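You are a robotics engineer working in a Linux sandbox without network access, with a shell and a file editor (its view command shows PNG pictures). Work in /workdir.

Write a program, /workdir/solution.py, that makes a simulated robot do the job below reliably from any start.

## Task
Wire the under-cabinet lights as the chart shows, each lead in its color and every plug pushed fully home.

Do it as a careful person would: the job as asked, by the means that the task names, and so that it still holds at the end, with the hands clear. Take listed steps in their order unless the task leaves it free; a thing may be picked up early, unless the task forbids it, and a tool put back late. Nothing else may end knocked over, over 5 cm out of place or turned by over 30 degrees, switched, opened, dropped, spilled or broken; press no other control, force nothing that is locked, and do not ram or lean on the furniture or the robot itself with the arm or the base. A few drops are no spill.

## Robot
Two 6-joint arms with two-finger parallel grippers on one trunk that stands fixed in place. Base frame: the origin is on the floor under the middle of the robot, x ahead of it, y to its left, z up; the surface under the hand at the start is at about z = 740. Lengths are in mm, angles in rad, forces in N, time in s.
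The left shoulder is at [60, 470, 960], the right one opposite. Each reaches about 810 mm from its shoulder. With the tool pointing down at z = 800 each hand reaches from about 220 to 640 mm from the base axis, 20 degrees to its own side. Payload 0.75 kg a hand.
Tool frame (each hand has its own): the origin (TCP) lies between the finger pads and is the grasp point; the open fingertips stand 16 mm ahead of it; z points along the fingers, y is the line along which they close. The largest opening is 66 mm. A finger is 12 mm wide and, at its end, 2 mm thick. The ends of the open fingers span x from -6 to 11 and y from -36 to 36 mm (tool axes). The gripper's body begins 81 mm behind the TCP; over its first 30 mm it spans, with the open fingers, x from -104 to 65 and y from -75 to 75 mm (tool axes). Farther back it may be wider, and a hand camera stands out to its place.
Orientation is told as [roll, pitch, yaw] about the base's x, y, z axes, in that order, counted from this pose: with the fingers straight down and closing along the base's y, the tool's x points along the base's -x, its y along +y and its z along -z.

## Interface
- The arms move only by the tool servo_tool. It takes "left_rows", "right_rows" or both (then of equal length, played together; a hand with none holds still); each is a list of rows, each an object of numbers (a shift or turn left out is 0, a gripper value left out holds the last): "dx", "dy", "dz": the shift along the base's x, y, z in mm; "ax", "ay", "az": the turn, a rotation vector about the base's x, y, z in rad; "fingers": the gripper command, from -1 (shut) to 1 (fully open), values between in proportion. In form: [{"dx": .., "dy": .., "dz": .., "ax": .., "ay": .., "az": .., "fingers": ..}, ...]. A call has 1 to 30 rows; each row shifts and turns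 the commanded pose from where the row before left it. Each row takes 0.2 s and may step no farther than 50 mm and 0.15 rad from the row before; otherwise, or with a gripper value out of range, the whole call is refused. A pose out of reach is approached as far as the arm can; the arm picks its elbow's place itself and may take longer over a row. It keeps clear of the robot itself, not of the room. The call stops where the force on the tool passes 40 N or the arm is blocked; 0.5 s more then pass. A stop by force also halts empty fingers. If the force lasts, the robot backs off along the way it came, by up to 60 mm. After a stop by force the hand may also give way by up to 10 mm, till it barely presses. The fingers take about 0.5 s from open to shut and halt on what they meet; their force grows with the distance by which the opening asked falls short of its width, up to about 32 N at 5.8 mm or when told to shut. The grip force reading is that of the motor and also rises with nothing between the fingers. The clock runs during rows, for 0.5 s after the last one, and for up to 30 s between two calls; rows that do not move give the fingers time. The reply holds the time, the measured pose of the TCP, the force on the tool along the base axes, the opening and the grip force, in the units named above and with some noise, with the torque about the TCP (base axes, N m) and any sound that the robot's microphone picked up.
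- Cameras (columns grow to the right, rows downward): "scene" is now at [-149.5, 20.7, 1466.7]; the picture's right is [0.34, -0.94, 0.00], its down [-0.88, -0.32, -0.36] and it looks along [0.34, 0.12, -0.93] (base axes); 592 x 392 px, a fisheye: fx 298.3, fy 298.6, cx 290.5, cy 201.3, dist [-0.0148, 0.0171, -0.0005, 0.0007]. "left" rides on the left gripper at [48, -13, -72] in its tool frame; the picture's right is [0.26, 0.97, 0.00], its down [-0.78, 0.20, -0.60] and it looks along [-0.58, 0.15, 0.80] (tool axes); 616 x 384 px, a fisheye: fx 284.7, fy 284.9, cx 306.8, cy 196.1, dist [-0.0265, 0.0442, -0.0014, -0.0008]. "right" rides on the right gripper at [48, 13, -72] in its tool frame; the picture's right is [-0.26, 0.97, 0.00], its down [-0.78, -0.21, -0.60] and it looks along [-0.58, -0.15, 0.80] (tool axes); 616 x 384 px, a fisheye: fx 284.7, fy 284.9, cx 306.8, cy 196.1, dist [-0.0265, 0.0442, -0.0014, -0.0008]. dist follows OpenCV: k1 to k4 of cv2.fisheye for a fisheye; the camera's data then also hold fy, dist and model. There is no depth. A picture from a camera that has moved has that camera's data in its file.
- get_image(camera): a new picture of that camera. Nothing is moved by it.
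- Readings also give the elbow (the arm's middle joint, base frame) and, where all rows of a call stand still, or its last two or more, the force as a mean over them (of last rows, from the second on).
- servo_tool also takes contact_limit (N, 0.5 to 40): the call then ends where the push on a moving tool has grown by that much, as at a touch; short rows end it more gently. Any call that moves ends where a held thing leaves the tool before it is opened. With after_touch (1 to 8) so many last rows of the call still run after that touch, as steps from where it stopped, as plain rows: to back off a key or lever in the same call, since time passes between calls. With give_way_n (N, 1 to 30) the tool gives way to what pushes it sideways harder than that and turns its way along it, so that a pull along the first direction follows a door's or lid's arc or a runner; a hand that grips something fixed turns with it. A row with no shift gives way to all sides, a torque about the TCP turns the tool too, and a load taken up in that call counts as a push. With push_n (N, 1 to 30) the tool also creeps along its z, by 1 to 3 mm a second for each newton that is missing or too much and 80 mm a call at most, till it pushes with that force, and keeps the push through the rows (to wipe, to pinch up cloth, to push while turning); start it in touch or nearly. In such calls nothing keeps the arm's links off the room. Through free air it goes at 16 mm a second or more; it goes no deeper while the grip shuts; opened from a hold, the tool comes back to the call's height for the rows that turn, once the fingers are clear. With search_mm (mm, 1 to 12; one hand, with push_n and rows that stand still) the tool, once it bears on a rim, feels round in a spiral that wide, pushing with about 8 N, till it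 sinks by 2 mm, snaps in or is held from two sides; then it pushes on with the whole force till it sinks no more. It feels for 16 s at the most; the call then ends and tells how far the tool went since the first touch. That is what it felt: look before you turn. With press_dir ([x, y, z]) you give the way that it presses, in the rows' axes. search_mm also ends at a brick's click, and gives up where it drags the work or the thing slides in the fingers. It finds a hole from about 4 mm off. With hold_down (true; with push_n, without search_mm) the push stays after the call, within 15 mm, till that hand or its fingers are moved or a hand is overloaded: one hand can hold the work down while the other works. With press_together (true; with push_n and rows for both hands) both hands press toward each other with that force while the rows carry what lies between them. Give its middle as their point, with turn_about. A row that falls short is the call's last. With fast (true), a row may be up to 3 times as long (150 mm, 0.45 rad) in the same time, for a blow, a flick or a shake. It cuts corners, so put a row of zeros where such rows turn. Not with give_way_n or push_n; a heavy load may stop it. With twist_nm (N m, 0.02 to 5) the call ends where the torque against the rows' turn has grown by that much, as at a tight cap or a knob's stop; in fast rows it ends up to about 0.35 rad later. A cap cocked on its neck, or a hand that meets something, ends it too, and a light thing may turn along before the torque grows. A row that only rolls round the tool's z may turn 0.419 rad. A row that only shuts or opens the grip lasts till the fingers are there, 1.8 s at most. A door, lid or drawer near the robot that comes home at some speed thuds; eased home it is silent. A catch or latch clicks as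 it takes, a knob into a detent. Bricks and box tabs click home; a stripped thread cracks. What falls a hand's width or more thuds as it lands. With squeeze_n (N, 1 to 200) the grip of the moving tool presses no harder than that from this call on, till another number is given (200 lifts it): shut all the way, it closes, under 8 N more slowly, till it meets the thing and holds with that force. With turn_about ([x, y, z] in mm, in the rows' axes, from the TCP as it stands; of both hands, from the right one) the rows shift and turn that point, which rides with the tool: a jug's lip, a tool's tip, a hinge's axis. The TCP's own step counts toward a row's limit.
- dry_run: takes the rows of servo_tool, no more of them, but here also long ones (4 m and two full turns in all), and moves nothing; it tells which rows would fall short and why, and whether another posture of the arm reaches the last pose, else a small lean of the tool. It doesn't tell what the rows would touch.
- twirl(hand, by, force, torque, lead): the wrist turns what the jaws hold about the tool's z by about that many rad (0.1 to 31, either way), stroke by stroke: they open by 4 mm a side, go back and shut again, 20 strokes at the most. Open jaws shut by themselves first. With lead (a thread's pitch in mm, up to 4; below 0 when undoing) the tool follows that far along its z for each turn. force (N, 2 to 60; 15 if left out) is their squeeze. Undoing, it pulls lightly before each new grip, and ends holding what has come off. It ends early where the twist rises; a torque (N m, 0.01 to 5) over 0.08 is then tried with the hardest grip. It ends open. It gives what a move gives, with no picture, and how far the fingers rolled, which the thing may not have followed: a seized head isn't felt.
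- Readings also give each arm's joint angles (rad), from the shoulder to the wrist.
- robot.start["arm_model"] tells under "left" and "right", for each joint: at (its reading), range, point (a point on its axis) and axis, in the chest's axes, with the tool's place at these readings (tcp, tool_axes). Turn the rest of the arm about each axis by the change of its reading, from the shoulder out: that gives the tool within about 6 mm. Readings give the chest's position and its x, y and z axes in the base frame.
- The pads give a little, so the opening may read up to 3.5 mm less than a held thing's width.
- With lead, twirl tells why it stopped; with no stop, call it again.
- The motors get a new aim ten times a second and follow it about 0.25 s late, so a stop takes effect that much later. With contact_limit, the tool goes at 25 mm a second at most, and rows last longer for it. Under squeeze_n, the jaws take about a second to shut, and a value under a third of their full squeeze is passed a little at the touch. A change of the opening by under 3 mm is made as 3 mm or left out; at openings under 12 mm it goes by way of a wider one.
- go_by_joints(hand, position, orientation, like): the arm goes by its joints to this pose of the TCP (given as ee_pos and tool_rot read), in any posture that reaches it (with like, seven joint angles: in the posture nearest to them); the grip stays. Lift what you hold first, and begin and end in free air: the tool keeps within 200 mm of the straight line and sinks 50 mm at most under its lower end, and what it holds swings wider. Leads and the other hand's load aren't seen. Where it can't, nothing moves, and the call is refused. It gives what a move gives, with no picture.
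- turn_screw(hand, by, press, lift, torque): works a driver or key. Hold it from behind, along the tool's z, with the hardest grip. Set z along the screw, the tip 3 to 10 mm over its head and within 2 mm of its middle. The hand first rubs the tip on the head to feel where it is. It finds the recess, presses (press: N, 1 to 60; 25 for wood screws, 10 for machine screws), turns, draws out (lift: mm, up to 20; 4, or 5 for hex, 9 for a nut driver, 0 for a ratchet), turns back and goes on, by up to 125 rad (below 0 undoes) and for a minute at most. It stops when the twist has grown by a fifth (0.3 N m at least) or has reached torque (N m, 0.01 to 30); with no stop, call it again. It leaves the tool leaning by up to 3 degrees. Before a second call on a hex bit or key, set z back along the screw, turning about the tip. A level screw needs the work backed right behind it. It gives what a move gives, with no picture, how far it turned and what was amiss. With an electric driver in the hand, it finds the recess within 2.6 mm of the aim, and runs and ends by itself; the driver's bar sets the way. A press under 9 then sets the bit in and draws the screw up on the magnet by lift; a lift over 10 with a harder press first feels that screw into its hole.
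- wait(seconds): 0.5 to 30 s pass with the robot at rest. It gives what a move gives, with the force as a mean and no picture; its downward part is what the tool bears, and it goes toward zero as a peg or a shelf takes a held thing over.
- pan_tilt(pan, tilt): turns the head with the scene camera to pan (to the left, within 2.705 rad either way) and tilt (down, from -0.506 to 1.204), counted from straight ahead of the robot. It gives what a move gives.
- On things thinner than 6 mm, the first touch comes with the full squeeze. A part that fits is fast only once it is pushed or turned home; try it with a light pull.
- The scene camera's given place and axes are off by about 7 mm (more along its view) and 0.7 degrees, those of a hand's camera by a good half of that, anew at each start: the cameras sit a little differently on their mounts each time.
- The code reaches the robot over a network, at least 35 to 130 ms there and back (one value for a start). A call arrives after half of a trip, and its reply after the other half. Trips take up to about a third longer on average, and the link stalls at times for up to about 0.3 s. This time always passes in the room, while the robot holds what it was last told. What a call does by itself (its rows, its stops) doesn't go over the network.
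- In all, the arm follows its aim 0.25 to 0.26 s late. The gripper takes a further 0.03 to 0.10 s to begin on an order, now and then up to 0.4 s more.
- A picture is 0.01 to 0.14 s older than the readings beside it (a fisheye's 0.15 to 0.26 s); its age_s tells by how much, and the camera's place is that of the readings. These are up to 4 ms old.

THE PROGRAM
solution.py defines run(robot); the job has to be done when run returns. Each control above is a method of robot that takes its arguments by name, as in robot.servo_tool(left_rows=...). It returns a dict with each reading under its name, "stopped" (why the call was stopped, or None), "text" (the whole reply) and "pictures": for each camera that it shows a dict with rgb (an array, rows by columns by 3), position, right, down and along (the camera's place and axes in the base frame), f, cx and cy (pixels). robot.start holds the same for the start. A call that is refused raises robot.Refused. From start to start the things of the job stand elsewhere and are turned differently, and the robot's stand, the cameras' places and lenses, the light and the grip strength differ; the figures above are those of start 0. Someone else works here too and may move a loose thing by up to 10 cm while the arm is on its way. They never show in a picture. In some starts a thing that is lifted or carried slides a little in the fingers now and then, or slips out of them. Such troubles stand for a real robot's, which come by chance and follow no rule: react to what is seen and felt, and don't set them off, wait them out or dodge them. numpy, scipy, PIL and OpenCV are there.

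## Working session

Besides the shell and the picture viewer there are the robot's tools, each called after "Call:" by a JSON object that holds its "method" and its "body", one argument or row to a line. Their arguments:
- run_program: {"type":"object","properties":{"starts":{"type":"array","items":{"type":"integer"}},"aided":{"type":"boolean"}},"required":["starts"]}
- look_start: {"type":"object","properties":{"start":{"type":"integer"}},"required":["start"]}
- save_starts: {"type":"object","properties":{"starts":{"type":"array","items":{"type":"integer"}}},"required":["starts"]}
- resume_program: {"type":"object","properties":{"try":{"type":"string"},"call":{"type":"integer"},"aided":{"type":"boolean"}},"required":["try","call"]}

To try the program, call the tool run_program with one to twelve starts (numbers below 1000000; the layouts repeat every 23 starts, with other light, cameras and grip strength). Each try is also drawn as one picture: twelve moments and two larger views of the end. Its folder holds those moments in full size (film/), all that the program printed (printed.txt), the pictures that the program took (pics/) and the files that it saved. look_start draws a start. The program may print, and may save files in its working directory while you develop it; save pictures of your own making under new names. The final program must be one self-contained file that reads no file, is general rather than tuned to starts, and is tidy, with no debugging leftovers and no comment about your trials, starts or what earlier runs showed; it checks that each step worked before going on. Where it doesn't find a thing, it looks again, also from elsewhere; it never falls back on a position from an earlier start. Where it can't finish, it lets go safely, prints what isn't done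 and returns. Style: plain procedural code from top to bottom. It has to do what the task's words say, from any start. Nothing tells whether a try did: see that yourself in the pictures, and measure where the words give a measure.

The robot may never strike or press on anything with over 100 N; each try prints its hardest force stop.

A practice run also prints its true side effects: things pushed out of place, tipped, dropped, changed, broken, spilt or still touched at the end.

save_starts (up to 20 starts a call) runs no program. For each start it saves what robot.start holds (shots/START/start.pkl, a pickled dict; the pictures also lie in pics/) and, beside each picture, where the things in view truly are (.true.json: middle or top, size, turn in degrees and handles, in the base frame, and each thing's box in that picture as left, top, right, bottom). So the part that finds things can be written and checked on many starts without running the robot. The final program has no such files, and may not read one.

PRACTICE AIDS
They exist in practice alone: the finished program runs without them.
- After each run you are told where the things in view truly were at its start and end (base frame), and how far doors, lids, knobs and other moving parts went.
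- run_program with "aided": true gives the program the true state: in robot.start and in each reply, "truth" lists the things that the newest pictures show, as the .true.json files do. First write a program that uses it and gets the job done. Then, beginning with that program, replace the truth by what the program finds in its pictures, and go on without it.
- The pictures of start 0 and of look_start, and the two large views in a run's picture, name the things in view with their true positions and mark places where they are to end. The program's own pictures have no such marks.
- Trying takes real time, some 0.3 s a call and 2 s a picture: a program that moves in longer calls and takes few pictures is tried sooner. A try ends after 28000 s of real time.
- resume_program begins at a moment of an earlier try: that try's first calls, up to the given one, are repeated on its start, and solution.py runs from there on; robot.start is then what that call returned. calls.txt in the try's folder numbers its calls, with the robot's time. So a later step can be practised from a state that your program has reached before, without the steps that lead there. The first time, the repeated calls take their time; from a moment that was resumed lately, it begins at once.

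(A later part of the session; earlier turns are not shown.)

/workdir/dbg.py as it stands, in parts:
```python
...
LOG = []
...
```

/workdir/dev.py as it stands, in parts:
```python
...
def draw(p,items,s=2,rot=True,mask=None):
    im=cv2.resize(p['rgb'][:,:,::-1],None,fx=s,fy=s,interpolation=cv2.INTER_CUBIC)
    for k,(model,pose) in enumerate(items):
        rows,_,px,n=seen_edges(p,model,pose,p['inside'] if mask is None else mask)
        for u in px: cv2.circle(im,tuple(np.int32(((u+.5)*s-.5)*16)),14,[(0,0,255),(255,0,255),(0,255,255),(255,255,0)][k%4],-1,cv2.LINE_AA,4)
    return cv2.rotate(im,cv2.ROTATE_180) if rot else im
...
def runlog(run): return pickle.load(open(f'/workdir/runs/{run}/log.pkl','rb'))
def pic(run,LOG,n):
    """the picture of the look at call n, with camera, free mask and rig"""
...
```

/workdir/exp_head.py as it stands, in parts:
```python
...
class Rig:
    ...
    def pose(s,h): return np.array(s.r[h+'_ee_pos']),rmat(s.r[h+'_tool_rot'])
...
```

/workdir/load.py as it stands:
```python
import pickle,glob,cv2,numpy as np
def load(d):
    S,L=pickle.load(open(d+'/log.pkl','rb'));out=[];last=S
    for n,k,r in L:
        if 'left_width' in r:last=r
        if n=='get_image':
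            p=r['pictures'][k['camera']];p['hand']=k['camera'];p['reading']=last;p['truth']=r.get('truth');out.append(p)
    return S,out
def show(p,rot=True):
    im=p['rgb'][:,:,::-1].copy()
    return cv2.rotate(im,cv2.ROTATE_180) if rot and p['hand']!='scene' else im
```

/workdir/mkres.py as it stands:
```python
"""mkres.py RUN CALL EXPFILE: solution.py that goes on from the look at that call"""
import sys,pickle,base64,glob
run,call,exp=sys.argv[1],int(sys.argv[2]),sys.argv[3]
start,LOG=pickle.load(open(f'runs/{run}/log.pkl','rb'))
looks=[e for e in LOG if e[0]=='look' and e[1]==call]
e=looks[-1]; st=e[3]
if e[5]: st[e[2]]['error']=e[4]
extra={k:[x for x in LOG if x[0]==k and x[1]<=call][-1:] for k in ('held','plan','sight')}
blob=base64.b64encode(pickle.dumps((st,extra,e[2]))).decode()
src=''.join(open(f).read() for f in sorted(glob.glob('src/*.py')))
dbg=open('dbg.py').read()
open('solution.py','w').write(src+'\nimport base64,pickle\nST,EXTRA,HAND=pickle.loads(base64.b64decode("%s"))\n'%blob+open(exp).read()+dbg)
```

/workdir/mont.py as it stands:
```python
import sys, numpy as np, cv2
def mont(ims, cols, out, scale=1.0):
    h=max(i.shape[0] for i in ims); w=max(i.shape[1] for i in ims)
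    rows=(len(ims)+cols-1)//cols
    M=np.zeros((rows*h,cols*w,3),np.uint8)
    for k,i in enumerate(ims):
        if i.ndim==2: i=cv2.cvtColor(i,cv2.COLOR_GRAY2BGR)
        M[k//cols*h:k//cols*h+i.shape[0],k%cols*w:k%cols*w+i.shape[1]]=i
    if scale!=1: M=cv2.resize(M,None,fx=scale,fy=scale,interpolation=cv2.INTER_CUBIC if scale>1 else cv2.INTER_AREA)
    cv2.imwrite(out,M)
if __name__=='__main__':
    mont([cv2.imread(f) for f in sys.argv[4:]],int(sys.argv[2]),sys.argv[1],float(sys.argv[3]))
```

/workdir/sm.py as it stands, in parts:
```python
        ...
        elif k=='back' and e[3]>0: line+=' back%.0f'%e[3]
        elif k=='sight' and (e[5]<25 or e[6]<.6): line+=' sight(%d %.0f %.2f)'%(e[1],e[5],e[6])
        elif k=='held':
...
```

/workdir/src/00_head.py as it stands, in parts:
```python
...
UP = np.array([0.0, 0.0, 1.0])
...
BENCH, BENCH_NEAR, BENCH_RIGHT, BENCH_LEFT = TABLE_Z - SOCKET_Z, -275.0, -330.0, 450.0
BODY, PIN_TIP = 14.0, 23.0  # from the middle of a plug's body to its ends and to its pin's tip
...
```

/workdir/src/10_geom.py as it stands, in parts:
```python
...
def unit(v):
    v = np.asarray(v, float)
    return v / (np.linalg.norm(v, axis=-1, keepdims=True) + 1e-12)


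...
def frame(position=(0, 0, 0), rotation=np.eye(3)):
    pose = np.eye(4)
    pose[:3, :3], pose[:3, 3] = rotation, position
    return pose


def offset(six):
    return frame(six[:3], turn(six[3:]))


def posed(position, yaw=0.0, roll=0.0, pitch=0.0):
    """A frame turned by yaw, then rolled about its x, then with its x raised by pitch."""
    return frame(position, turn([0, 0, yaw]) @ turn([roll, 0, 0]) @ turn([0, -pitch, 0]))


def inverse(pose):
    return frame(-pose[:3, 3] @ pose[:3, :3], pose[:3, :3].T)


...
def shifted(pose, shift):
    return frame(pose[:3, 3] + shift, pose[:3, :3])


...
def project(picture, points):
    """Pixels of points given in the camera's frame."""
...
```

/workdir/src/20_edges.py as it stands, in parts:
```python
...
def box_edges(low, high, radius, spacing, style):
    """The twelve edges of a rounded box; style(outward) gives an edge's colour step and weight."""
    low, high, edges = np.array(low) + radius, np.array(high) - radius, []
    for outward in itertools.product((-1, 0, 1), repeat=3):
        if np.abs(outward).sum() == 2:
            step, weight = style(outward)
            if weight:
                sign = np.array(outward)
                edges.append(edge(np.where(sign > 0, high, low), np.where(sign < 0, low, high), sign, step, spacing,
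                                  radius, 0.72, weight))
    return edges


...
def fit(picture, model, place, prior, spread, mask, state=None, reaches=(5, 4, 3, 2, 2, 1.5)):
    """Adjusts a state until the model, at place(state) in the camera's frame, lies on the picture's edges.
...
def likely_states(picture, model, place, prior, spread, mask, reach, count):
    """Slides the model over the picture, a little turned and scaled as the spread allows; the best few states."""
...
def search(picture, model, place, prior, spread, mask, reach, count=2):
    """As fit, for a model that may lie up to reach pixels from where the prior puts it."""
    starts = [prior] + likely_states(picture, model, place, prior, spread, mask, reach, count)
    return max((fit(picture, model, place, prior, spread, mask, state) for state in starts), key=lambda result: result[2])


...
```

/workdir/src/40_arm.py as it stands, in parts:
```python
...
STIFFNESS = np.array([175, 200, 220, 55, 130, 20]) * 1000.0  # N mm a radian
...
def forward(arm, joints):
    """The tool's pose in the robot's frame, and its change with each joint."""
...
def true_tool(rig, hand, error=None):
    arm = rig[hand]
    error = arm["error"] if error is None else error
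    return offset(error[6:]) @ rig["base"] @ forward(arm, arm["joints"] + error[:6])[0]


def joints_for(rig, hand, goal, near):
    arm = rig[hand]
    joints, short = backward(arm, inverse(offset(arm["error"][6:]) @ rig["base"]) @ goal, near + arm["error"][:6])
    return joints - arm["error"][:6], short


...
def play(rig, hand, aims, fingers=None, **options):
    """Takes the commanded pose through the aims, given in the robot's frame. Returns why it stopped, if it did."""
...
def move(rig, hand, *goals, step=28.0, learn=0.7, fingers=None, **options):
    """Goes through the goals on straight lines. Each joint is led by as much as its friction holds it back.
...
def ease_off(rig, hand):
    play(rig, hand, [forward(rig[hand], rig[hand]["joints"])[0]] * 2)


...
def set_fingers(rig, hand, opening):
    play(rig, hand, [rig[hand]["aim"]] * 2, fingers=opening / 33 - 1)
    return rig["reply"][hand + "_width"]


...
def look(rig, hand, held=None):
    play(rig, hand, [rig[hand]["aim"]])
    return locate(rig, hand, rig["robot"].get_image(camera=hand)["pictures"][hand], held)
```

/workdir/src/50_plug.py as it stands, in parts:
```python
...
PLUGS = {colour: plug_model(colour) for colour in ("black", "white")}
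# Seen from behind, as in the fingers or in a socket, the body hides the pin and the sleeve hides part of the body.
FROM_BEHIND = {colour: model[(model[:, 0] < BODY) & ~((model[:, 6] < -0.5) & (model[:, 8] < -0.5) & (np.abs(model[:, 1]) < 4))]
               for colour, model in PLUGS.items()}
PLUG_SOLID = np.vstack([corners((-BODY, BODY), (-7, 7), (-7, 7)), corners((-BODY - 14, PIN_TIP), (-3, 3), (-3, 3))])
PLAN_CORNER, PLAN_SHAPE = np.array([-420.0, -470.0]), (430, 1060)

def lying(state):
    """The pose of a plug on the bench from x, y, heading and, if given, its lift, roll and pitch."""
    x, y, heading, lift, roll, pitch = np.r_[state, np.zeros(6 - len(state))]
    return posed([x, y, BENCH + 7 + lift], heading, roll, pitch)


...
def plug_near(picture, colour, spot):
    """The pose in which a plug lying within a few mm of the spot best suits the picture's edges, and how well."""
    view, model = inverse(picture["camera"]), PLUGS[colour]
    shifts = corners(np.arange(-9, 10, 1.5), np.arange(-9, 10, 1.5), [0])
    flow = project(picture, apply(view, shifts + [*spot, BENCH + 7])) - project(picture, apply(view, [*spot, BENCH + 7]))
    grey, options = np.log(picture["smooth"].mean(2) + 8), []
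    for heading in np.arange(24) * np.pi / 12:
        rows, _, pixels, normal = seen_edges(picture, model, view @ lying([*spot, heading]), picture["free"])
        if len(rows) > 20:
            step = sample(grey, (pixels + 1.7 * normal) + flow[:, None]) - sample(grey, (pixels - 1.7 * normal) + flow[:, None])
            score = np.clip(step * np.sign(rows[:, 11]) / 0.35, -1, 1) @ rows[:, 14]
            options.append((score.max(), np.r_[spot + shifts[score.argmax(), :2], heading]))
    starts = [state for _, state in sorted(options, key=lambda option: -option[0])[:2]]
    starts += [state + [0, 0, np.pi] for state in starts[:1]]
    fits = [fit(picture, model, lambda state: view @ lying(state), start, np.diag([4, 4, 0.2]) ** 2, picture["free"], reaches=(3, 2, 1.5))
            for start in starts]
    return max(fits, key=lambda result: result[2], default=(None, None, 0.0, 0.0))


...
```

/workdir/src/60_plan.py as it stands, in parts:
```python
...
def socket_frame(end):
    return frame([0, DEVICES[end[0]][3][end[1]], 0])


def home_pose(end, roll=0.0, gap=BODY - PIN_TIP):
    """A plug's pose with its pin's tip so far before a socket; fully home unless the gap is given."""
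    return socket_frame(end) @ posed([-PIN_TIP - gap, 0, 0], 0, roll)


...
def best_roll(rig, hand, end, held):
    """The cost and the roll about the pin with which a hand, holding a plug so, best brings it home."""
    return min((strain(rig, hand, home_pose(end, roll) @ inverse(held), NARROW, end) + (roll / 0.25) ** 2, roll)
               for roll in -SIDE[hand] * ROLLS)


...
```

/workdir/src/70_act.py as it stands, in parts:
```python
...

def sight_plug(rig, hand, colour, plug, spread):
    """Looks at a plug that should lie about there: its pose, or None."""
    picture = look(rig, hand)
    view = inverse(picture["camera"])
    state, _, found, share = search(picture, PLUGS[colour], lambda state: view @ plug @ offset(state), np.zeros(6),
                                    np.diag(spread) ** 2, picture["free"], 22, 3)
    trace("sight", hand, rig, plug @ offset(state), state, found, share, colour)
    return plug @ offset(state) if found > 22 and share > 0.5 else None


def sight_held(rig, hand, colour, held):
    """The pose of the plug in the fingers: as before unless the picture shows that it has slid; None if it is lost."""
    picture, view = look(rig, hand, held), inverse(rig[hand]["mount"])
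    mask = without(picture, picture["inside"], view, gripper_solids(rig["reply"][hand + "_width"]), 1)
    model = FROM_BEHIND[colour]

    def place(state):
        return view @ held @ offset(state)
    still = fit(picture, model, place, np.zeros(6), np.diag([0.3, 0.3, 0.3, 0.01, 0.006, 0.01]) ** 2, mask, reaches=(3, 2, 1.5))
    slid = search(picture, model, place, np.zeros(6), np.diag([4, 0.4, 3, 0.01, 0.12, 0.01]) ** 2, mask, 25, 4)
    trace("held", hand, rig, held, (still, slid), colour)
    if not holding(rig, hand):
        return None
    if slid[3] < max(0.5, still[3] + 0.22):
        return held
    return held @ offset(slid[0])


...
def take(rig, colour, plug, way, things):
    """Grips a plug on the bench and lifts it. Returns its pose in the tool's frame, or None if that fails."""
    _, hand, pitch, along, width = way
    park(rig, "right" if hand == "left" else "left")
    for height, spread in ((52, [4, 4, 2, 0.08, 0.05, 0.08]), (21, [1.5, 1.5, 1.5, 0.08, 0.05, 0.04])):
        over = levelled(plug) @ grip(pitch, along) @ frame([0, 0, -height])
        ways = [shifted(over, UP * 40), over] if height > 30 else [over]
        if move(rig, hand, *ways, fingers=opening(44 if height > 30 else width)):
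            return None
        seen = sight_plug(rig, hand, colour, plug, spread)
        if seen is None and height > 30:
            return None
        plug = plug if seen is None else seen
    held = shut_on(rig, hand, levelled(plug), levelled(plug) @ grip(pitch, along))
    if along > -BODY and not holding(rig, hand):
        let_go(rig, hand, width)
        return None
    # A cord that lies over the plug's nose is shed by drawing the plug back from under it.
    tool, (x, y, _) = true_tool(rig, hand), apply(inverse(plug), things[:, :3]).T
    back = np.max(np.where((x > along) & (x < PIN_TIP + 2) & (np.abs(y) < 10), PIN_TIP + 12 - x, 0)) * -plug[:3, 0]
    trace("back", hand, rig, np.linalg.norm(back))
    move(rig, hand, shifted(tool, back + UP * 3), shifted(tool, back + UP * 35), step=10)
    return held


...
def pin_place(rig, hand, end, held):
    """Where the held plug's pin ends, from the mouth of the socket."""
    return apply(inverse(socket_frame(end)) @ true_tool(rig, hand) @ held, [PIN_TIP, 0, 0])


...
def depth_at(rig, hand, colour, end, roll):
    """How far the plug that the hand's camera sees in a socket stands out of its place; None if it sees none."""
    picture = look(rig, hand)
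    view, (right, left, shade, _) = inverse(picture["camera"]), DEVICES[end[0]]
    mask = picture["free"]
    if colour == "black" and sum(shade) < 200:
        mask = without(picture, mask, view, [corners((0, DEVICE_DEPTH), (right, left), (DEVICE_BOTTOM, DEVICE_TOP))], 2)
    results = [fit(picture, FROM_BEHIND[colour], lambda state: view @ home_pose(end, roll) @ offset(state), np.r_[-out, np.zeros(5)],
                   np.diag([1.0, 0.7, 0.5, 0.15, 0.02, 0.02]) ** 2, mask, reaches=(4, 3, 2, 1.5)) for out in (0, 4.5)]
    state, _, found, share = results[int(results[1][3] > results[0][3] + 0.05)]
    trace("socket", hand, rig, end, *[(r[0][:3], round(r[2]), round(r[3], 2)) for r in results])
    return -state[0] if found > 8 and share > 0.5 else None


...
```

```bash
cd /workdir && cat > sv.py <<'E'
"""sv.py RUN:N ...: crops round the sighted plug with the fitted model"""
from dev import *
import sys
ims=[]
for a in sys.argv[1:]:
    run,n=a.split(':');n=int(n);S,LOG=runlog(run);p,rig=pic(run,LOG,n)
    e=[x for x in LOG if x[0]=='sight' and x[1]==n][0];pose=inverse(p['camera'])@e[3]
    c=project(p,pose[:3,3]);q=dict(p,rgb=(255*(p['rgb']/255.)**.6).astype(np.uint8));s=3
    for items in ([],[(PLUGS[e[7]],pose)]):
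        im=draw(q,items,s,False,p['free']);im=cv2.getRectSubPix(im,(300,390),(float(c[0]*s),float(c[1]*s)));im=cv2.rotate(im,cv2.ROTATE_180).copy()
        cv2.putText(im,a[4:]+' %.0f %.2f'%e[5:7],(3,16),0,.55,(0,255,255),1);ims.append(im)
mont(ims,6,'v/a.png',1)
E
python3 sv.py 016_start10:522 016_start10:525 016_start12:752 016_start4:206 016_start11:421 016_start11:424 016_start7:483 016_start5:847 016_start12:146
```

```text
(no output)
```

View /workdir/v/a.png

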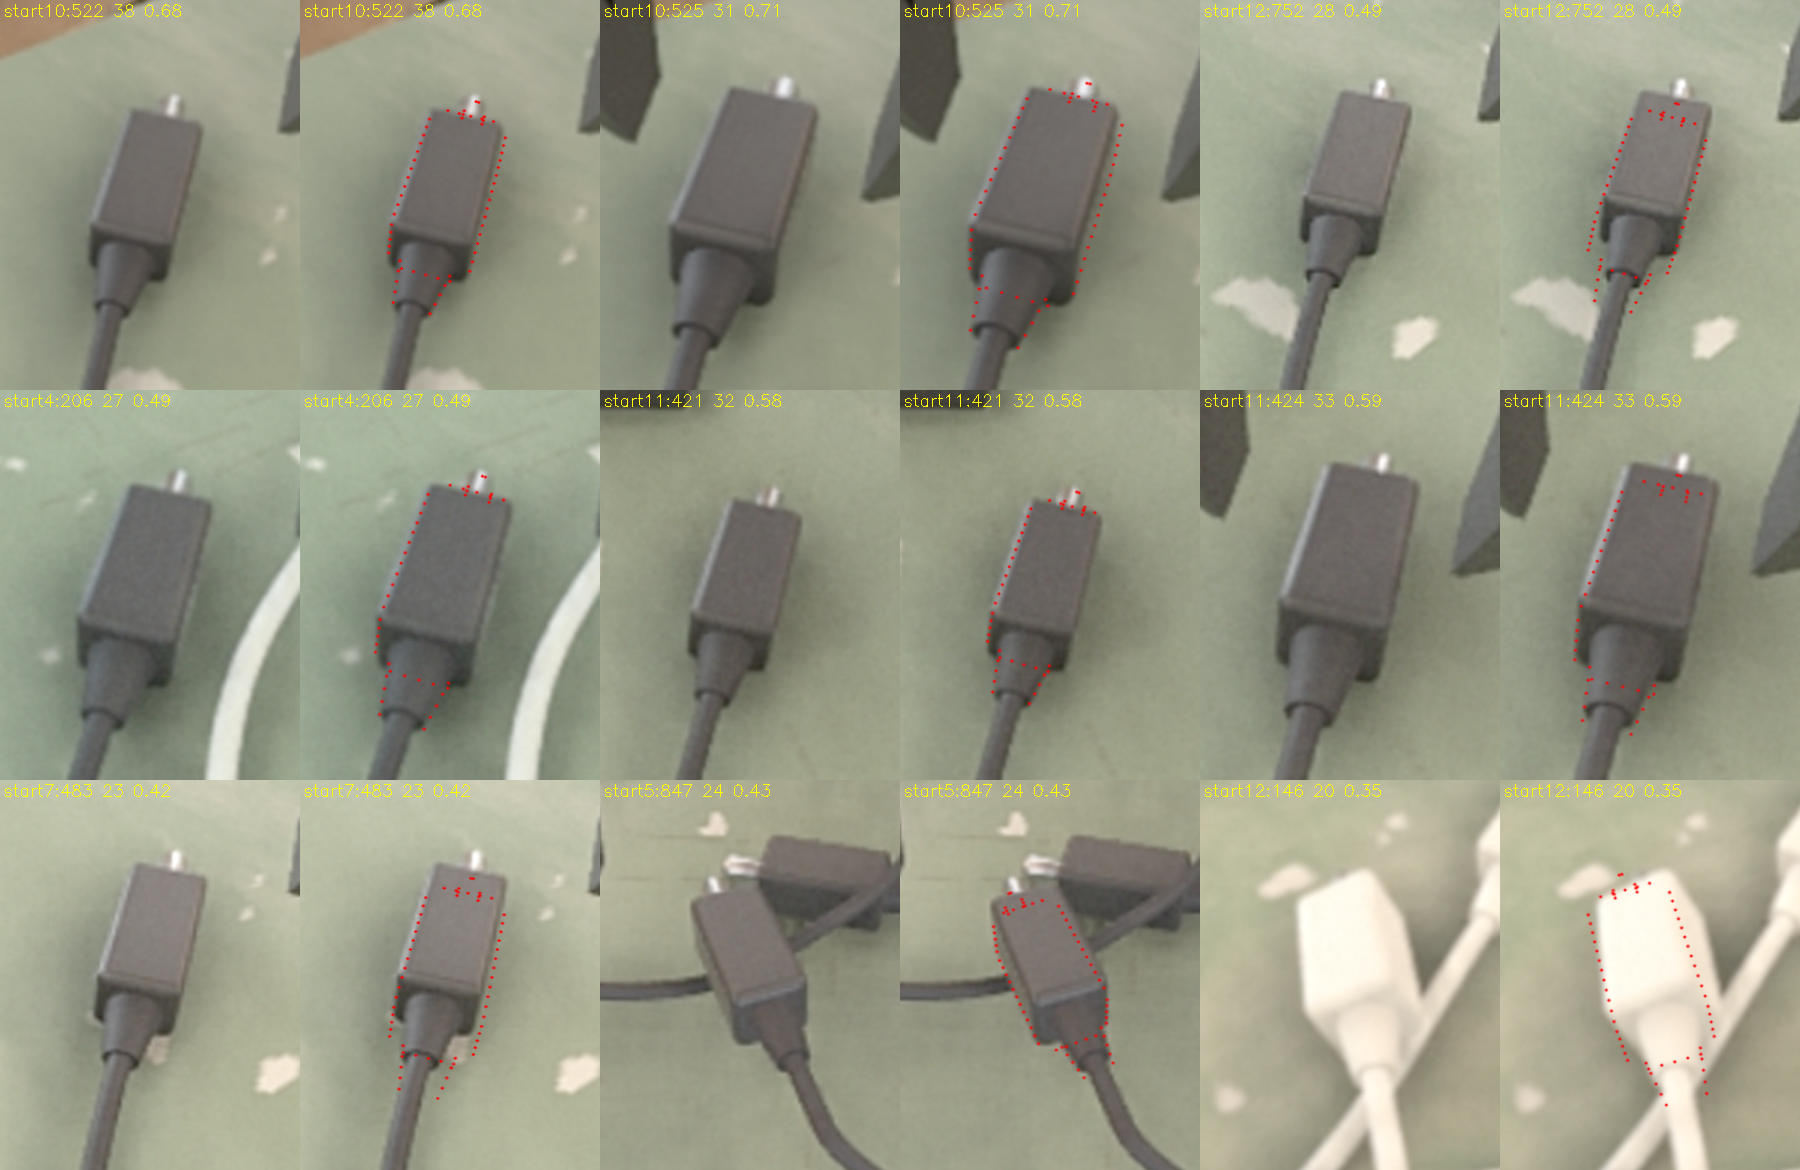

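```bash
cd /workdir && cat > t17.py <<'E'
from dev import *
run,n='016_start12',752;S,LOG=runlog(run);p,rig=pic(run,LOG,n)
e=[x for x in LOG if x[0]=='sight' and x[1]==n][0];plug=e[3]@inverse(offset(e[4]));view=inverse(p['camera'])
print(plug[:3,3],e[4])
place=lambda s:view@plug@offset(s);sp=np.diag([4,4,2,.08,.05,.08])**2
for s in [np.zeros(6)]+likely_states(p,PLUGS['black'],place,np.zeros(6),sp,p['free'],22,3):
    r=fit(p,PLUGS['black'],place,np.zeros(6),sp,p['free'],s);print(s,r[0],r[2:])
for dx in (2,4,6,8):
    r=fit(p,PLUGS['black'],place,np.zeros(6),sp,p['free'],np.r_[dx,0,0,0,0,0.]);print(dx,r[0],r[2:])
print(p['faint'])
E
python3 t17.py
```

```text
[-129.43  376.98  -25.  ] [-4.04  0.52 -2.38  0.08 -0.01 -0.  ]
[0. 0. 0. 0. 0. 0.] [-0.34 -0.08 -0.59  0.03 -0.    0.01] (np.float64(23.0), np.float64(0.592783505154639))
[-0.58 -0.15 -0.13 -0.   -0.    0.  ] [-0.2  -0.07 -0.7   0.02  0.    0.01] (np.float64(23.7), np.float64(0.6108247422680411))
[-6.22  0.07 -1.33 -0.   -0.    0.  ] [-4.04  0.52 -2.38  0.08 -0.01 -0.  ] (np.float64(27.543212312925785), np.float64(0.4936059554287774))
[ 0.22 -2.46 -0.07 -0.03 -0.01  0.16] [-0.78 -0.91 -0.07  0.12  0.01  0.13] (np.float64(23.573608108194364), np.float64(0.4224660951289312))
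2 [-0.33 -0.09 -0.6   0.03 -0.    0.01] (np.float64(23.0), np.float64(0.592783505154639))
4 [ 6.4  -0.11  0.37  0.03  0.02  0.02] (np.float64(19.86180107917108), np.float64(0.5119020896693576))
6 [ 7.68  0.23 -0.96  0.05  0.    0.01] (np.float64(32.55634680673557), np.float64(0.5834470753895262))
8 [ 7.66  0.22 -0.94  0.05  0.    0.  ] (np.float64(32.554499433297686), np.float64(0.5834139683386681))
5.527840576171875
```

```bash
cd /workdir && python3 - <<'E'
p='src/20_edges.py';s=open(p).read()
s=s.replace("radius, 0.72, weight))","radius, 0.7, weight))");open(p,'w').write(s)
p='src/50_plug.py';s=open(p).read()
a=s.index("# Seen from behind");b=s.index("PLUG_SOLID =")
s=s[:a]+s[b:]
s=s.replace('''def lying(state):''','''def plug_outline(colour, pose):
    """The edges that stand out against the background, of a plug with this pose in the camera's frame."""
    model = PLUGS[colour]
    rim = model[:, :3] + model[:, 6:9] * model[:, 9:10]
    x, y, z = (rim[:, None] + unit(rim - inverse(pose)[:3, 3])[:, None] * np.arange(-30, 30, 1.5)[:, None]).T
    body = (np.abs(x) < BODY - 0.6) & (np.maximum(np.abs(y), np.abs(z)) < 6.2)
    sleeve = (-BODY - 20 < x) & (x < -BODY) & (np.hypot(y, z) < 3.9 + 0.15 * (x + BODY))
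    return model[~(body | sleeve).any(0)]


def lying(state):''')
open(p,'w').write(s)
p='src/70_act.py';s=open(p).read()
a=s.index("def sight_plug");b=s.index("def sight_held")
s=s[:a]+'''def plug_on_bench(picture, colour, plug, leeway):
    """The pose of a plug that lies within about leeway mm of this one, or None. It lies flat unless it clearly doesn't."""
    view, results = inverse(picture["camera"]), []
    flat = lying([*plug[:2, 3], np.arctan2(plug[1, 0], plug[0, 0])])
    for prior, tilt in ((flat, [0.25, 0.02, 0.004]), (shifted(plug, UP), [2.5, 0.2, 0.1])):
        state, _, found, share = search(picture, plug_outline(colour, view @ prior), lambda state: view @ prior @ offset(state), np.zeros(6),
                                        np.diag([leeway, leeway, *tilt, 0.08]) ** 2, picture["free"], 22, 3)
        results.append((prior @ offset(state), found, share))
    pose, found, share = results[int(results[1][2] > results[0][2] + 0.12 and results[1][0][2, 3] > BENCH + 7)]
    trace("sight", "s", None, pose, results, found, share, colour)
    return pose if found > 18 and share > 0.45 else None


'''+s[b:]
s=s.replace("model = FROM_BEHIND[colour]","model = plug_outline(colour, view @ held)")
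s=s.replace("fit(picture, FROM_BEHIND[colour], lambda","fit(picture, model, lambda").replace('''    mask = picture["free"]
    if colour''','''    mask, model = picture["free"], plug_outline(colour, view @ home_pose(end, roll))
    if colour''')
s=s.replace("for height, spread in ((52, [4, 4, 2, 0.08, 0.05, 0.08]), (21, [1.5, 1.5, 1.5, 0.08, 0.05, 0.04])):","for height, leeway in ((52, 4), (21, 2)):").replace("seen = sight_plug(rig, hand, colour, plug, spread)","seen = plug_on_bench(look(rig, hand), colour, plug, leeway)")
open(p,'w').write(s)
E
cat > t18.py <<'E'
from dev import *
import sys
R=[]
def trace(k,h,r,*a): R.append(a)
def deg(pose): return np.degrees([np.arctan2(pose[1, 0], pose[0, 0]), np.arctan2(pose[2, 1], pose[2, 2]), np.arcsin(pose[2, 0])])
out=[]
for run in sorted(glob.glob('runs/01[56]_*')):
    run=run[5:];S,LOG=runlog(run);k=0;line=''
    for e in LOG:
        if e[0]=='plan': k=0;plug=None
        if e[0]=='sight':
            k+=1
            if k==1: plug=e[3]@inverse(offset(e[4]))
            p,rig=pic(run,LOG,e[1]);seen=plug_on_bench(p,e[7],plug,4 if k==1 else 2)
            pose,res,f,s,c=R[-1];out.append((run,e[1],k,c,res,pose is res[1][0]))
            if s<.75 or pose is res[1][0]: line+=' %d%s%d(%.2f|%.2f z%.1f r%.0f p%.0f)%s'%(e[1],c[0],k,res[0][2],res[1][2],res[1][0][2,3]+25,*deg(res[1][0])[1:],'F' if pose is res[1][0] else '')
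            if seen is not None: plug=seen
    print(run,line,flush=True)
pickle.dump(out,open('t18.pkl','wb'))
for c in ('white','black'):
  for k in (1,2):
    a=np.array([[o[4][0][2],o[4][1][2],o[4][1][0][2,3]+25,*deg(o[4][1][0])[1:]] for o in out if o[3]==c and o[2]==k]);print(c,k,len(a),np.percentile(a,[10,50,90],axis=0).T.tolist().__repr__()[:0],np.percentile(a,[10,50,90],axis=0).T.ravel())
E
time python3 t18.py
```

```text
Traceback (most recent call last):
  File "/workdir/t18.py", line 15, in <module>
    pose,res,f,s,c=R[-1];out.append((run,e[1],k,c,res,pose is res[1][0]))
                   ~^^^^
IndexError: list index out of range

real	0m0.470s
user	0m0.612s
sys	0m0.052s
```

```bash
cd /workdir && sed -i 's/^def trace(k,h,r,\*a): R.append(a)/import dev\ndev.trace=lambda k,h,r,*a: R.append(a)/' t18.py && time python3 t18.py
```

```text
015_start0  482b1(0.74|0.75 z-2.4 r0 p0) 485b2(0.61|0.85 z-1.1 r4 p-0) 580b2(0.65|0.63 z-1.3 r0 p-1)
015_start1 
015_start2  94b1(0.64|0.81 z-2.7 r2 p2) 97b2(0.57|0.86 z-1.4 r6 p2) 401w1(0.74|0.84 z-1.5 r1 p-1) 509w1(0.74|0.72 z0.9 r1 p0) 646b1(0.51|0.77 z-1.5 r7 p1) 649b2(0.51|0.72 z-2.2 r6 p2)
015_start3  181w1(0.72|0.81 z0.6 r-0 p-4) 184w2(0.74|0.76 z0.5 r0 p-2) 347w1(0.69|0.72 z2.0 r-1 p2) 443b2(0.72|0.59 z-6.1 r2 p-2)
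016_start10  28b1(0.71|0.89 z-0.9 r4 p-0) 31b2(0.67|0.82 z-0.6 r7 p1) 74b1(0.64|0.63 z-0.6 r-0 p-4) 77b2(0.56|0.75 z-0.3 r-5 p-0) 114b2(0.66|0.84 z0.3 r-6 p-4)F 476b2(0.71|0.83 z-0.4 r3 p-2) 522b1(0.45|0.70 z-2.8 r4 p-1) 525b2(0.38|0.53 z-0.9 r5 p4)
016_start11  421b1(0.67|0.72 z-0.9 r0 p-1) 424b2(0.66|0.74 z-1.5 r0 p1) 457b1(0.71|0.73 z-1.3 r0 p-0) 460b2(0.68|0.79 z-1.0 r4 p1)
016_start12  83w1(0.71|0.69 z1.0 r1 p-0) 86w2(0.72|0.75 z0.5 r2 p0) 120w1(0.33|0.51 z1.6 r14 p8)F 146w1(0.26|0.54 z3.3 r24 p-0)F 172w1(0.27|0.48 z2.5 r16 p7)F 175w2(0.36|0.52 z3.3 r1 p9)F 270w1(0.20|0.20 z0.7 r-0 p-0) 387w1(0.70|0.72 z0.2 r-0 p2) 647b2(0.68|0.83 z0.3 r5 p-6)F 830b1(0.69|0.84 z-0.8 r4 p5) 833b2(0.67|0.78 z0.0 r6 p-1)
016_start13  374b2(0.61|0.67 z0.3 r7 p1) 424b2(0.75|0.79 z-0.1 r7 p-1) 474b2(0.65|0.83 z0.1 r5 p-3)F 525b2(0.70|0.86 z-0.4 r4 p-2)
016_start4  156b2(0.69|0.81 z-1.4 r1 p2) 206b1(0.51|0.74 z-1.8 r6 p3) 232b1(0.48|0.62 z-1.1 r8 p0) 258b1(0.47|0.56 z-0.1 r4 p4) 284b1(0.42|0.72 z-2.3 r5 p2) 310b1(0.47|0.76 z-2.1 r7 p-0) 336b1(0.52|0.71 z-2.1 r5 p4) 362b1(0.46|0.72 z-0.9 r8 p1) 365b2(0.56|0.72 z-0.9 r8 p0) 693b1(0.71|0.86 z-0.2 r6 p-4) 696b2(0.64|0.75 z-1.1 r0 p-1)
016_start5  379b1(0.72|0.77 z-1.2 r2 p-3) 382b2(0.66|0.62 z-1.7 r5 p2) 449b1(0.53|0.56 z1.2 r-1 p-1) 452b2(0.53|0.66 z2.2 r-1 p-0)F 847b1(0.42|0.49 z5.1 r7 p2) 870b1(0.42|0.45 z5.4 r7 p3) 893b1(0.45|0.53 z5.0 r9 p0) 915b1(0.42|0.46 z4.9 r10 p2) 937b1(0.42|0.51 z4.9 r10 p2) 960b1(0.45|0.45 z5.2 r8 p1) 983b1(0.42|0.44 z5.0 r7 p3) 1006b1(0.42|0.54 z5.6 r8 p2)F
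016_start6  314w1(0.73|0.74 z0.4 r1 p-3) 423b1(0.75|0.90 z0.4 r5 p-3)F 426b2(0.70|0.86 z0.8 r7 p-3)F 527b1(0.74|0.77 z0.1 r3 p3) 530b2(0.74|0.84 z-0.5 r4 p-1)
016_start7  483b1(0.65|0.76 z-2.3 r0 p-0) 506b1(0.67|0.74 z-2.0 r0 p-1) 509b2(0.49|0.76 z-0.6 r6 p3) 539b1(0.75|0.82 z-3.1 r0 p2) 542b2(0.68|0.66 z-1.8 r-1 p3)
016_start8  504b1(0.64|0.79 z-2.5 r1 p-1) 507b2(0.57|0.89 z-2.4 r3 p3)
016_start9  31b2(0.67|0.88 z0.4 r5 p-3)F 77b1(0.74|0.85 z-1.1 r6 p-1) 80b2(0.50|0.67 z-2.3 r8 p-4) 438b1(0.60|0.86 z-1.0 r4 p-1) 441b2(0.63|0.64 z0.1 r-1 p-1) 486b1(0.66|0.65 z0.1 r10 p2) 489b2(0.44|0.64 z-0.8 r10 p-2)
white 1 95  [ 0.74  0.88  0.92  0.79  0.88  0.93 -0.15  0.5   1.14 -0.66  0.26  1.2  -2.16 -0.45  1.59]
white 2 92  [ 0.85  0.93  0.96  0.85  0.94  0.97 -0.41  0.16  0.68 -0.82 -0.02  0.62 -2.19 -0.81  0.43]
black 1 83  [ 0.45  0.81  0.94  0.56  0.85  0.95 -2.06 -0.4   1.79 -1.48  1.22  7.41 -2.56 -0.1   2.17]
black 2 65  [ 0.56  0.75  0.92  0.66  0.85  0.93 -1.46 -0.42  0.32 -2.42  2.44  6.51 -2.51 -0.41  1.74]
real	0m26.197s
user	0m23.821s
sys	0m2.036s
```

```bash
cd /workdir && cat > sv2.py <<'E'
from dev import *
import sys
O=pickle.load(open('t18.pkl','rb'));ims=[]
for a in sys.argv[1:]:
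    run,n=a.split(':');n=int(n);S,LOG=runlog(run);p,rig=pic(run,LOG,n)
    o=[x for x in O if x[0]==run and x[1]==n][0];q=dict(p,rgb=(255*(p['rgb']/255.)**.6).astype(np.uint8));s=6
    for r in o[4]:
        pose=inverse(p['camera'])@r[0];c=project(p,pose[:3,3])
        im=draw(q,[(plug_outline(o[3],pose),pose)],s,False,p['free']);im=cv2.getRectSubPix(im,(440,640),(float(c[0]*s),float(c[1]*s-20)));im=cv2.rotate(im,cv2.ROTATE_180).copy()
        cv2.putText(im,a[4:]+' %.0f %.2f'%r[1:],(3,16),0,.55,(0,255,255),1);ims.append(im)
mont(ims,4,'v/a.png',1)
E
python3 sv2.py 016_start10:525 016_start4:310 016_start9:489 016_start6:426
```

```text
(no output)
```

View /workdir/v/a.png

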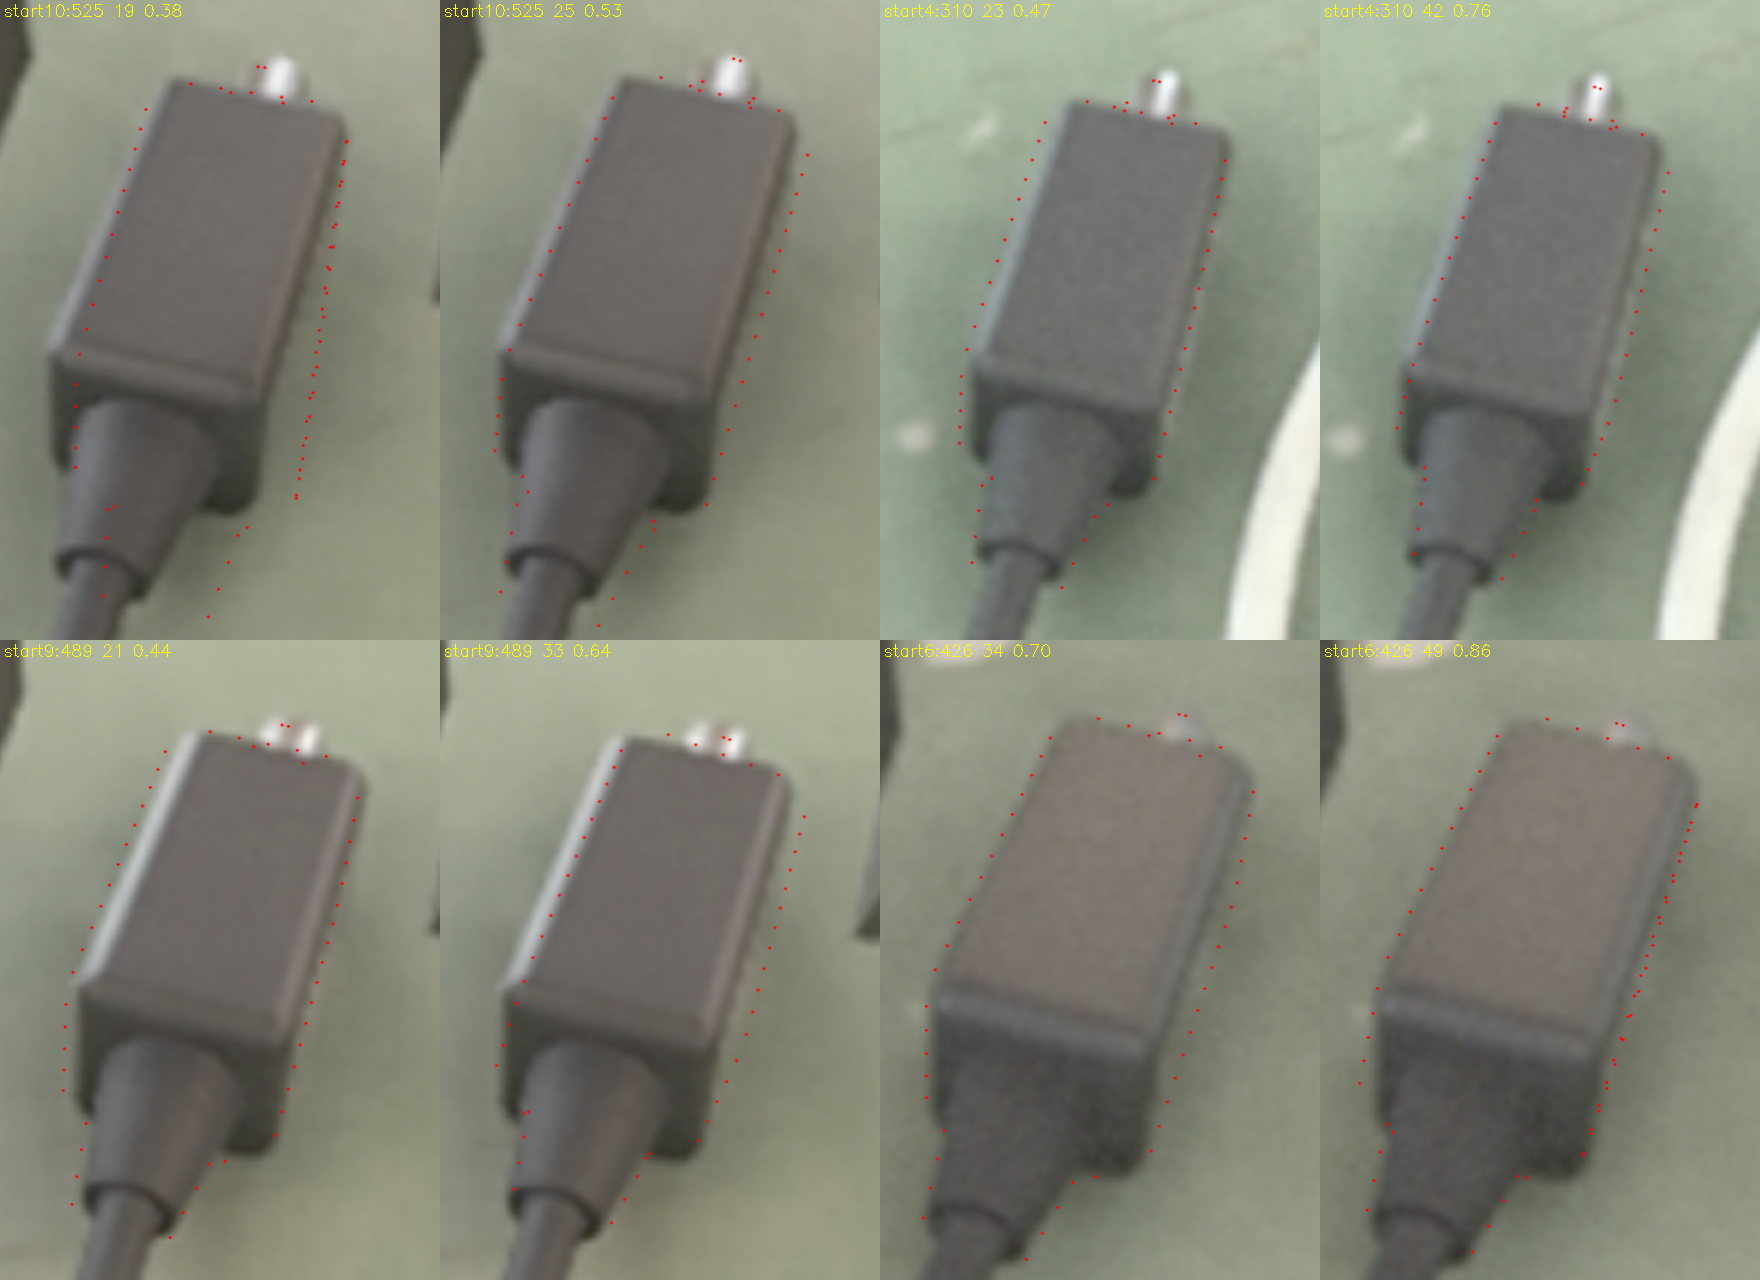

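```bash
cd /workdir && cat > exp7.py <<'E'
MODE = 'turn'
def press2(rig, hand, goal, force, point):
    arm = rig[hand]
    joints = joints_for(rig, hand, goal, arm["joints"])[0]
    pose, jacobian = forward(arm, joints)
    force = force @ rig["base"][:3, :3]
    way = np.tanh(1000 * (joints - arm['joints'] + np.linalg.lstsq(jacobian, np.r_[unit(force), 0, 0, 0], rcond=1e-4)[0]))
    torques = jacobian.T @ np.r_[force, np.cross(pose[:3, :3] @ point, force)]
    print('   way', way)
    return play(rig, hand, [forward(arm, joints + arm["friction"] * way + torques / STIFFNESS)[0]] * 2)
def tr(rig, hand, tag, held, end):
    r = rig['robot'].get_image(camera=hand)
    T = [t for t in r.get('truth', []) if t['name'] == 'black plug' and abs(t['centre'][1] - 285) < 20]
    print(tag, 'pin', pin_place(rig, hand, end, held), 'deg', deg(true_tool(rig, hand) @ held), 'F', rig['reply'][hand + '_contact_force'], [(t['centre'], t['yaw'], t['tilt']) for t in T], rig['heard'])
def run(robot):
    rig = dict(ST, robot=robot, reply=robot.start, heard='', mates={}); hand = HAND
    rig['reply'] = robot.wait(seconds=0.5)
    held = EXTRA['held'][0][3]; end = ('driver', 'OUT')
    roll = best_roll(rig, hand, end, held)[1]
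    for gap in (8, 3.5) * 4:
        move(rig, hand, home_pose(end, roll, gap) @ inverse(held), step=8)
        if gap < 5 and np.linalg.norm(pin_place(rig, hand, end, held)[1:]) < 0.9: break
    tr(rig, hand, 'aimed', held, end)
    move(rig, hand, home_pose(end, roll, -2) @ inverse(held), step=8, learn=0)
    for force, rock in ((5, 0), (10, 0), (14, 0), (14, -3), (14, 0), (14, 3), (14, 6), (14, 0), (18, 0), (18, 3), (18, 6)):
        depth = np.clip(pin_place(rig, hand, end, held)[0] + 1.5 - force / 20, 1.5, PIN_TIP - BODY + 2)
        goal = home_pose(end, roll, -depth)
        if MODE == 'turn': goal = posed(socket_frame(end)[:3, 3], 0, 0, np.radians(rock)) @ inverse(socket_frame(end)) @ goal
        else: goal = shifted(goal, UP * -0.4 * rock)
        stopped = press2(rig, hand, goal @ inverse(held), np.array([force, 0, 0]), held[:3, 3])
        tr(rig, hand, 'push %d %d' % (force, rock), held, end)
    ease_off(rig, hand); tr(rig, hand, 'eased', held, end)
    set_fingers(rig, hand, 21); tr(rig, hand, 'open', held, end)
E
python3 mkres.py 016_start10 537 exp7.py && python3 -c "import solution"
```

```text
(no output)
```

Call:
{"method": "resume_program", "body": {
  "try": "016_start10",
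  "call": 537,
  "aided": true
}}

```text
start 10: the program ran to its end; ended at 621 s after 31 calls; force stops 0; side effects: none; picture: runs/018_start10/film.png
truly, at the start (base frame, mm): black lead middle [302.0, 270.0, 743.0]; black plug middle [399.0, 332.0, 747.0], turned -80.0 degrees; black plug middle [408.0, 242.0, 747.0], turned -80.0 degrees; black lead middle [343.0, 60.0, 743.0]; black plug middle [460.0, 70.0, 747.0], turned -106.0 degrees; black plug middle [421.0, -12.0, 747.0], turned -106.0 degrees; white lead middle [383.0, -48.0, 743.0]; white plug middle [478.0, 13.0, 747.0], turned -81.0 degrees; white plug middle [489.0, -76.0, 747.0], turned -81.0 degrees; white lead middle [327.0, -182.0, 743.0]; white plug middle [434.0, -138.0, 747.0], turned -90.0 degrees; white plug middle [424.0, -228.0, 747.0], turned -90.0 degrees; white lead middle [313.0, -240.0, 744.0]; white plug middle [415.0, -188.0, 747.0], turned -86.0 degrees; white plug middle [416.0, -278.0, 747.0], turned -86.0 degrees
truly, at the end (base frame, mm): black lead middle [424.0, 238.0, 756.0]; black plug middle [526.0, 285.0, 772.0], turned -90.0 degrees; black plug middle [524.0, 195.0, 772.0], turned -90.0 degrees; black lead middle [433.0, 67.0, 758.0]; black plug middle [525.0, 155.0, 772.0], turned -89.0 degrees; white lead middle [428.0, -3.0, 756.0]; white lead middle [427.0, -167.0, 755.0]; white lead middle [435.0, -236.0, 758.0]; white plug middle [526.0, -335.0, 772.0], turned -90.0 degrees; wiring chart middle [755.0, 14.0, 873.0], turned -91.0 degrees; runner box middle [495.0, 715.0, 681.0], turned -75.0 degrees
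```

```bash
cd /workdir; grep -v '^$' runs/018_start10/printed.txt | cut -c1-170; sed -i "s/^MODE = 'turn'/MODE = 'shift'/" exp7.py; python3 mkres.py 016_start10 537 exp7.py
```

```text
aimed pin [-4.   0.8 -0.5] deg [-0.4 -0.2 -0.3] F [-12.7, 5.4, 3.8] [([510.0, 285.0, 774.0], -89.0, 88)] 
   way [-0.9  1.  -1.   1.   1.  -1. ]
push 5 0 pin [ 4.2  0.3 -1. ] deg [ 0.1  0.2 -0.1] F [-18.0, 6.8, 1.5] [([518.0, 285.0, 773.0], -89.0, 87)] 
   way [-1.   0.8 -1.   1.   0.3 -1. ]
push 10 0 pin [ 5.3  0.3 -0.9] deg [-0.   0.1 -0.1] F [-22.2, 6.7, -2.7] [([519.0, 285.0, 773.0], -89.0, 87)] 
   way [-0.8  0.9 -1.   1.   1.  -1. ]
push 14 0 pin [ 6.8  0.4 -1. ] deg [-0.  -0.  -0.1] F [-26.7, 6.2, 0.5] [([521.0, 285.0, 773.0], -89.0, 87)] 
   way [-1.  1. -1.  1.  1. -1.]
push 14 -3 pin [ 7.3  0.6 -1.7] deg [ 0.1  0.4 -3.4] F [-35.5, 9.7, 1.7] [([521.0, 285.0, 774.0], -89.0, 84)] 
   way [ 1. -1.  1. -1. -1.  1.]
  HEARD 14 snap
push 14 0 pin [12.3  0.8 -1.4] deg [0.4 0.1 0.2] F [-0.2, -2.7, -3.0] [([526.0, 285.0, 772.0], -89.0, 89)] snap
   way [ 1. -1.  1. -1. -1.  1.]
push 14 3 pin [12.9  1.  -1.4] deg [0.6 0.2 2.6] F [-6.7, -1.0, 0.5] [([526.0, 285.0, 772.0], -90.0, 91)] snap
   way [ 1. -1.  1. -1. -1.  1.]
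push 14 6 pin [13.   0.5 -0.4] deg [0.5 0.2 5.6] F [-7.9, -1.1, 0.1] [([526.0, 285.0, 772.0], -90.0, 91)] snap
   way [-1.  1. -1.  1.  1. -1.]
push 14 0 pin [12.3  0.9 -1.2] deg [ 0.2  0.1 -0. ] F [-29.6, 8.6, -2.3] [([525.0, 285.0, 773.0], -90.0, 86)] snap
   way [ 0.7 -1.   0.6  1.   0.7 -1. ]
push 18 0 pin [12.3  0.9 -1. ] deg [ 0.1 -0.  -0.1] F [-18.2, 4.1, -9.2] [([525.0, 285.0, 773.0], -90.0, 86)] snap
   way [ 1. -1.  1. -1. -1.  1.]
push 18 3 pin [13.7  0.8 -1.3] deg [0.5 0.3 2.8] F [-6.8, -2.1, -2.7] [([526.0, 285.0, 772.0], -90.0, 90)] snap
   way [ 1. -1.  1. -1. -1.  1.]
push 18 6 pin [14.2  0.7 -0.3] deg [0.4 0.2 5.9] F [-7.6, -2.9, -1.6] [([526.0, 285.0, 772.0], -90.0, 90)] snap
eased pin [13.6  0.3 -0.7] deg [0.4 0.3 5.8] F [-3.3, 2.4, 0.0] [([526.0, 285.0, 772.0], -90.0, 90)] snap
open pin [13.5  0.  -0.6] deg [0.7 0.2 5.8] F [0.2, -0.6, -1.1] [([526.0, 285.0, 772.0], -90.0, 90)] snap
real 29 cpu 0 
```

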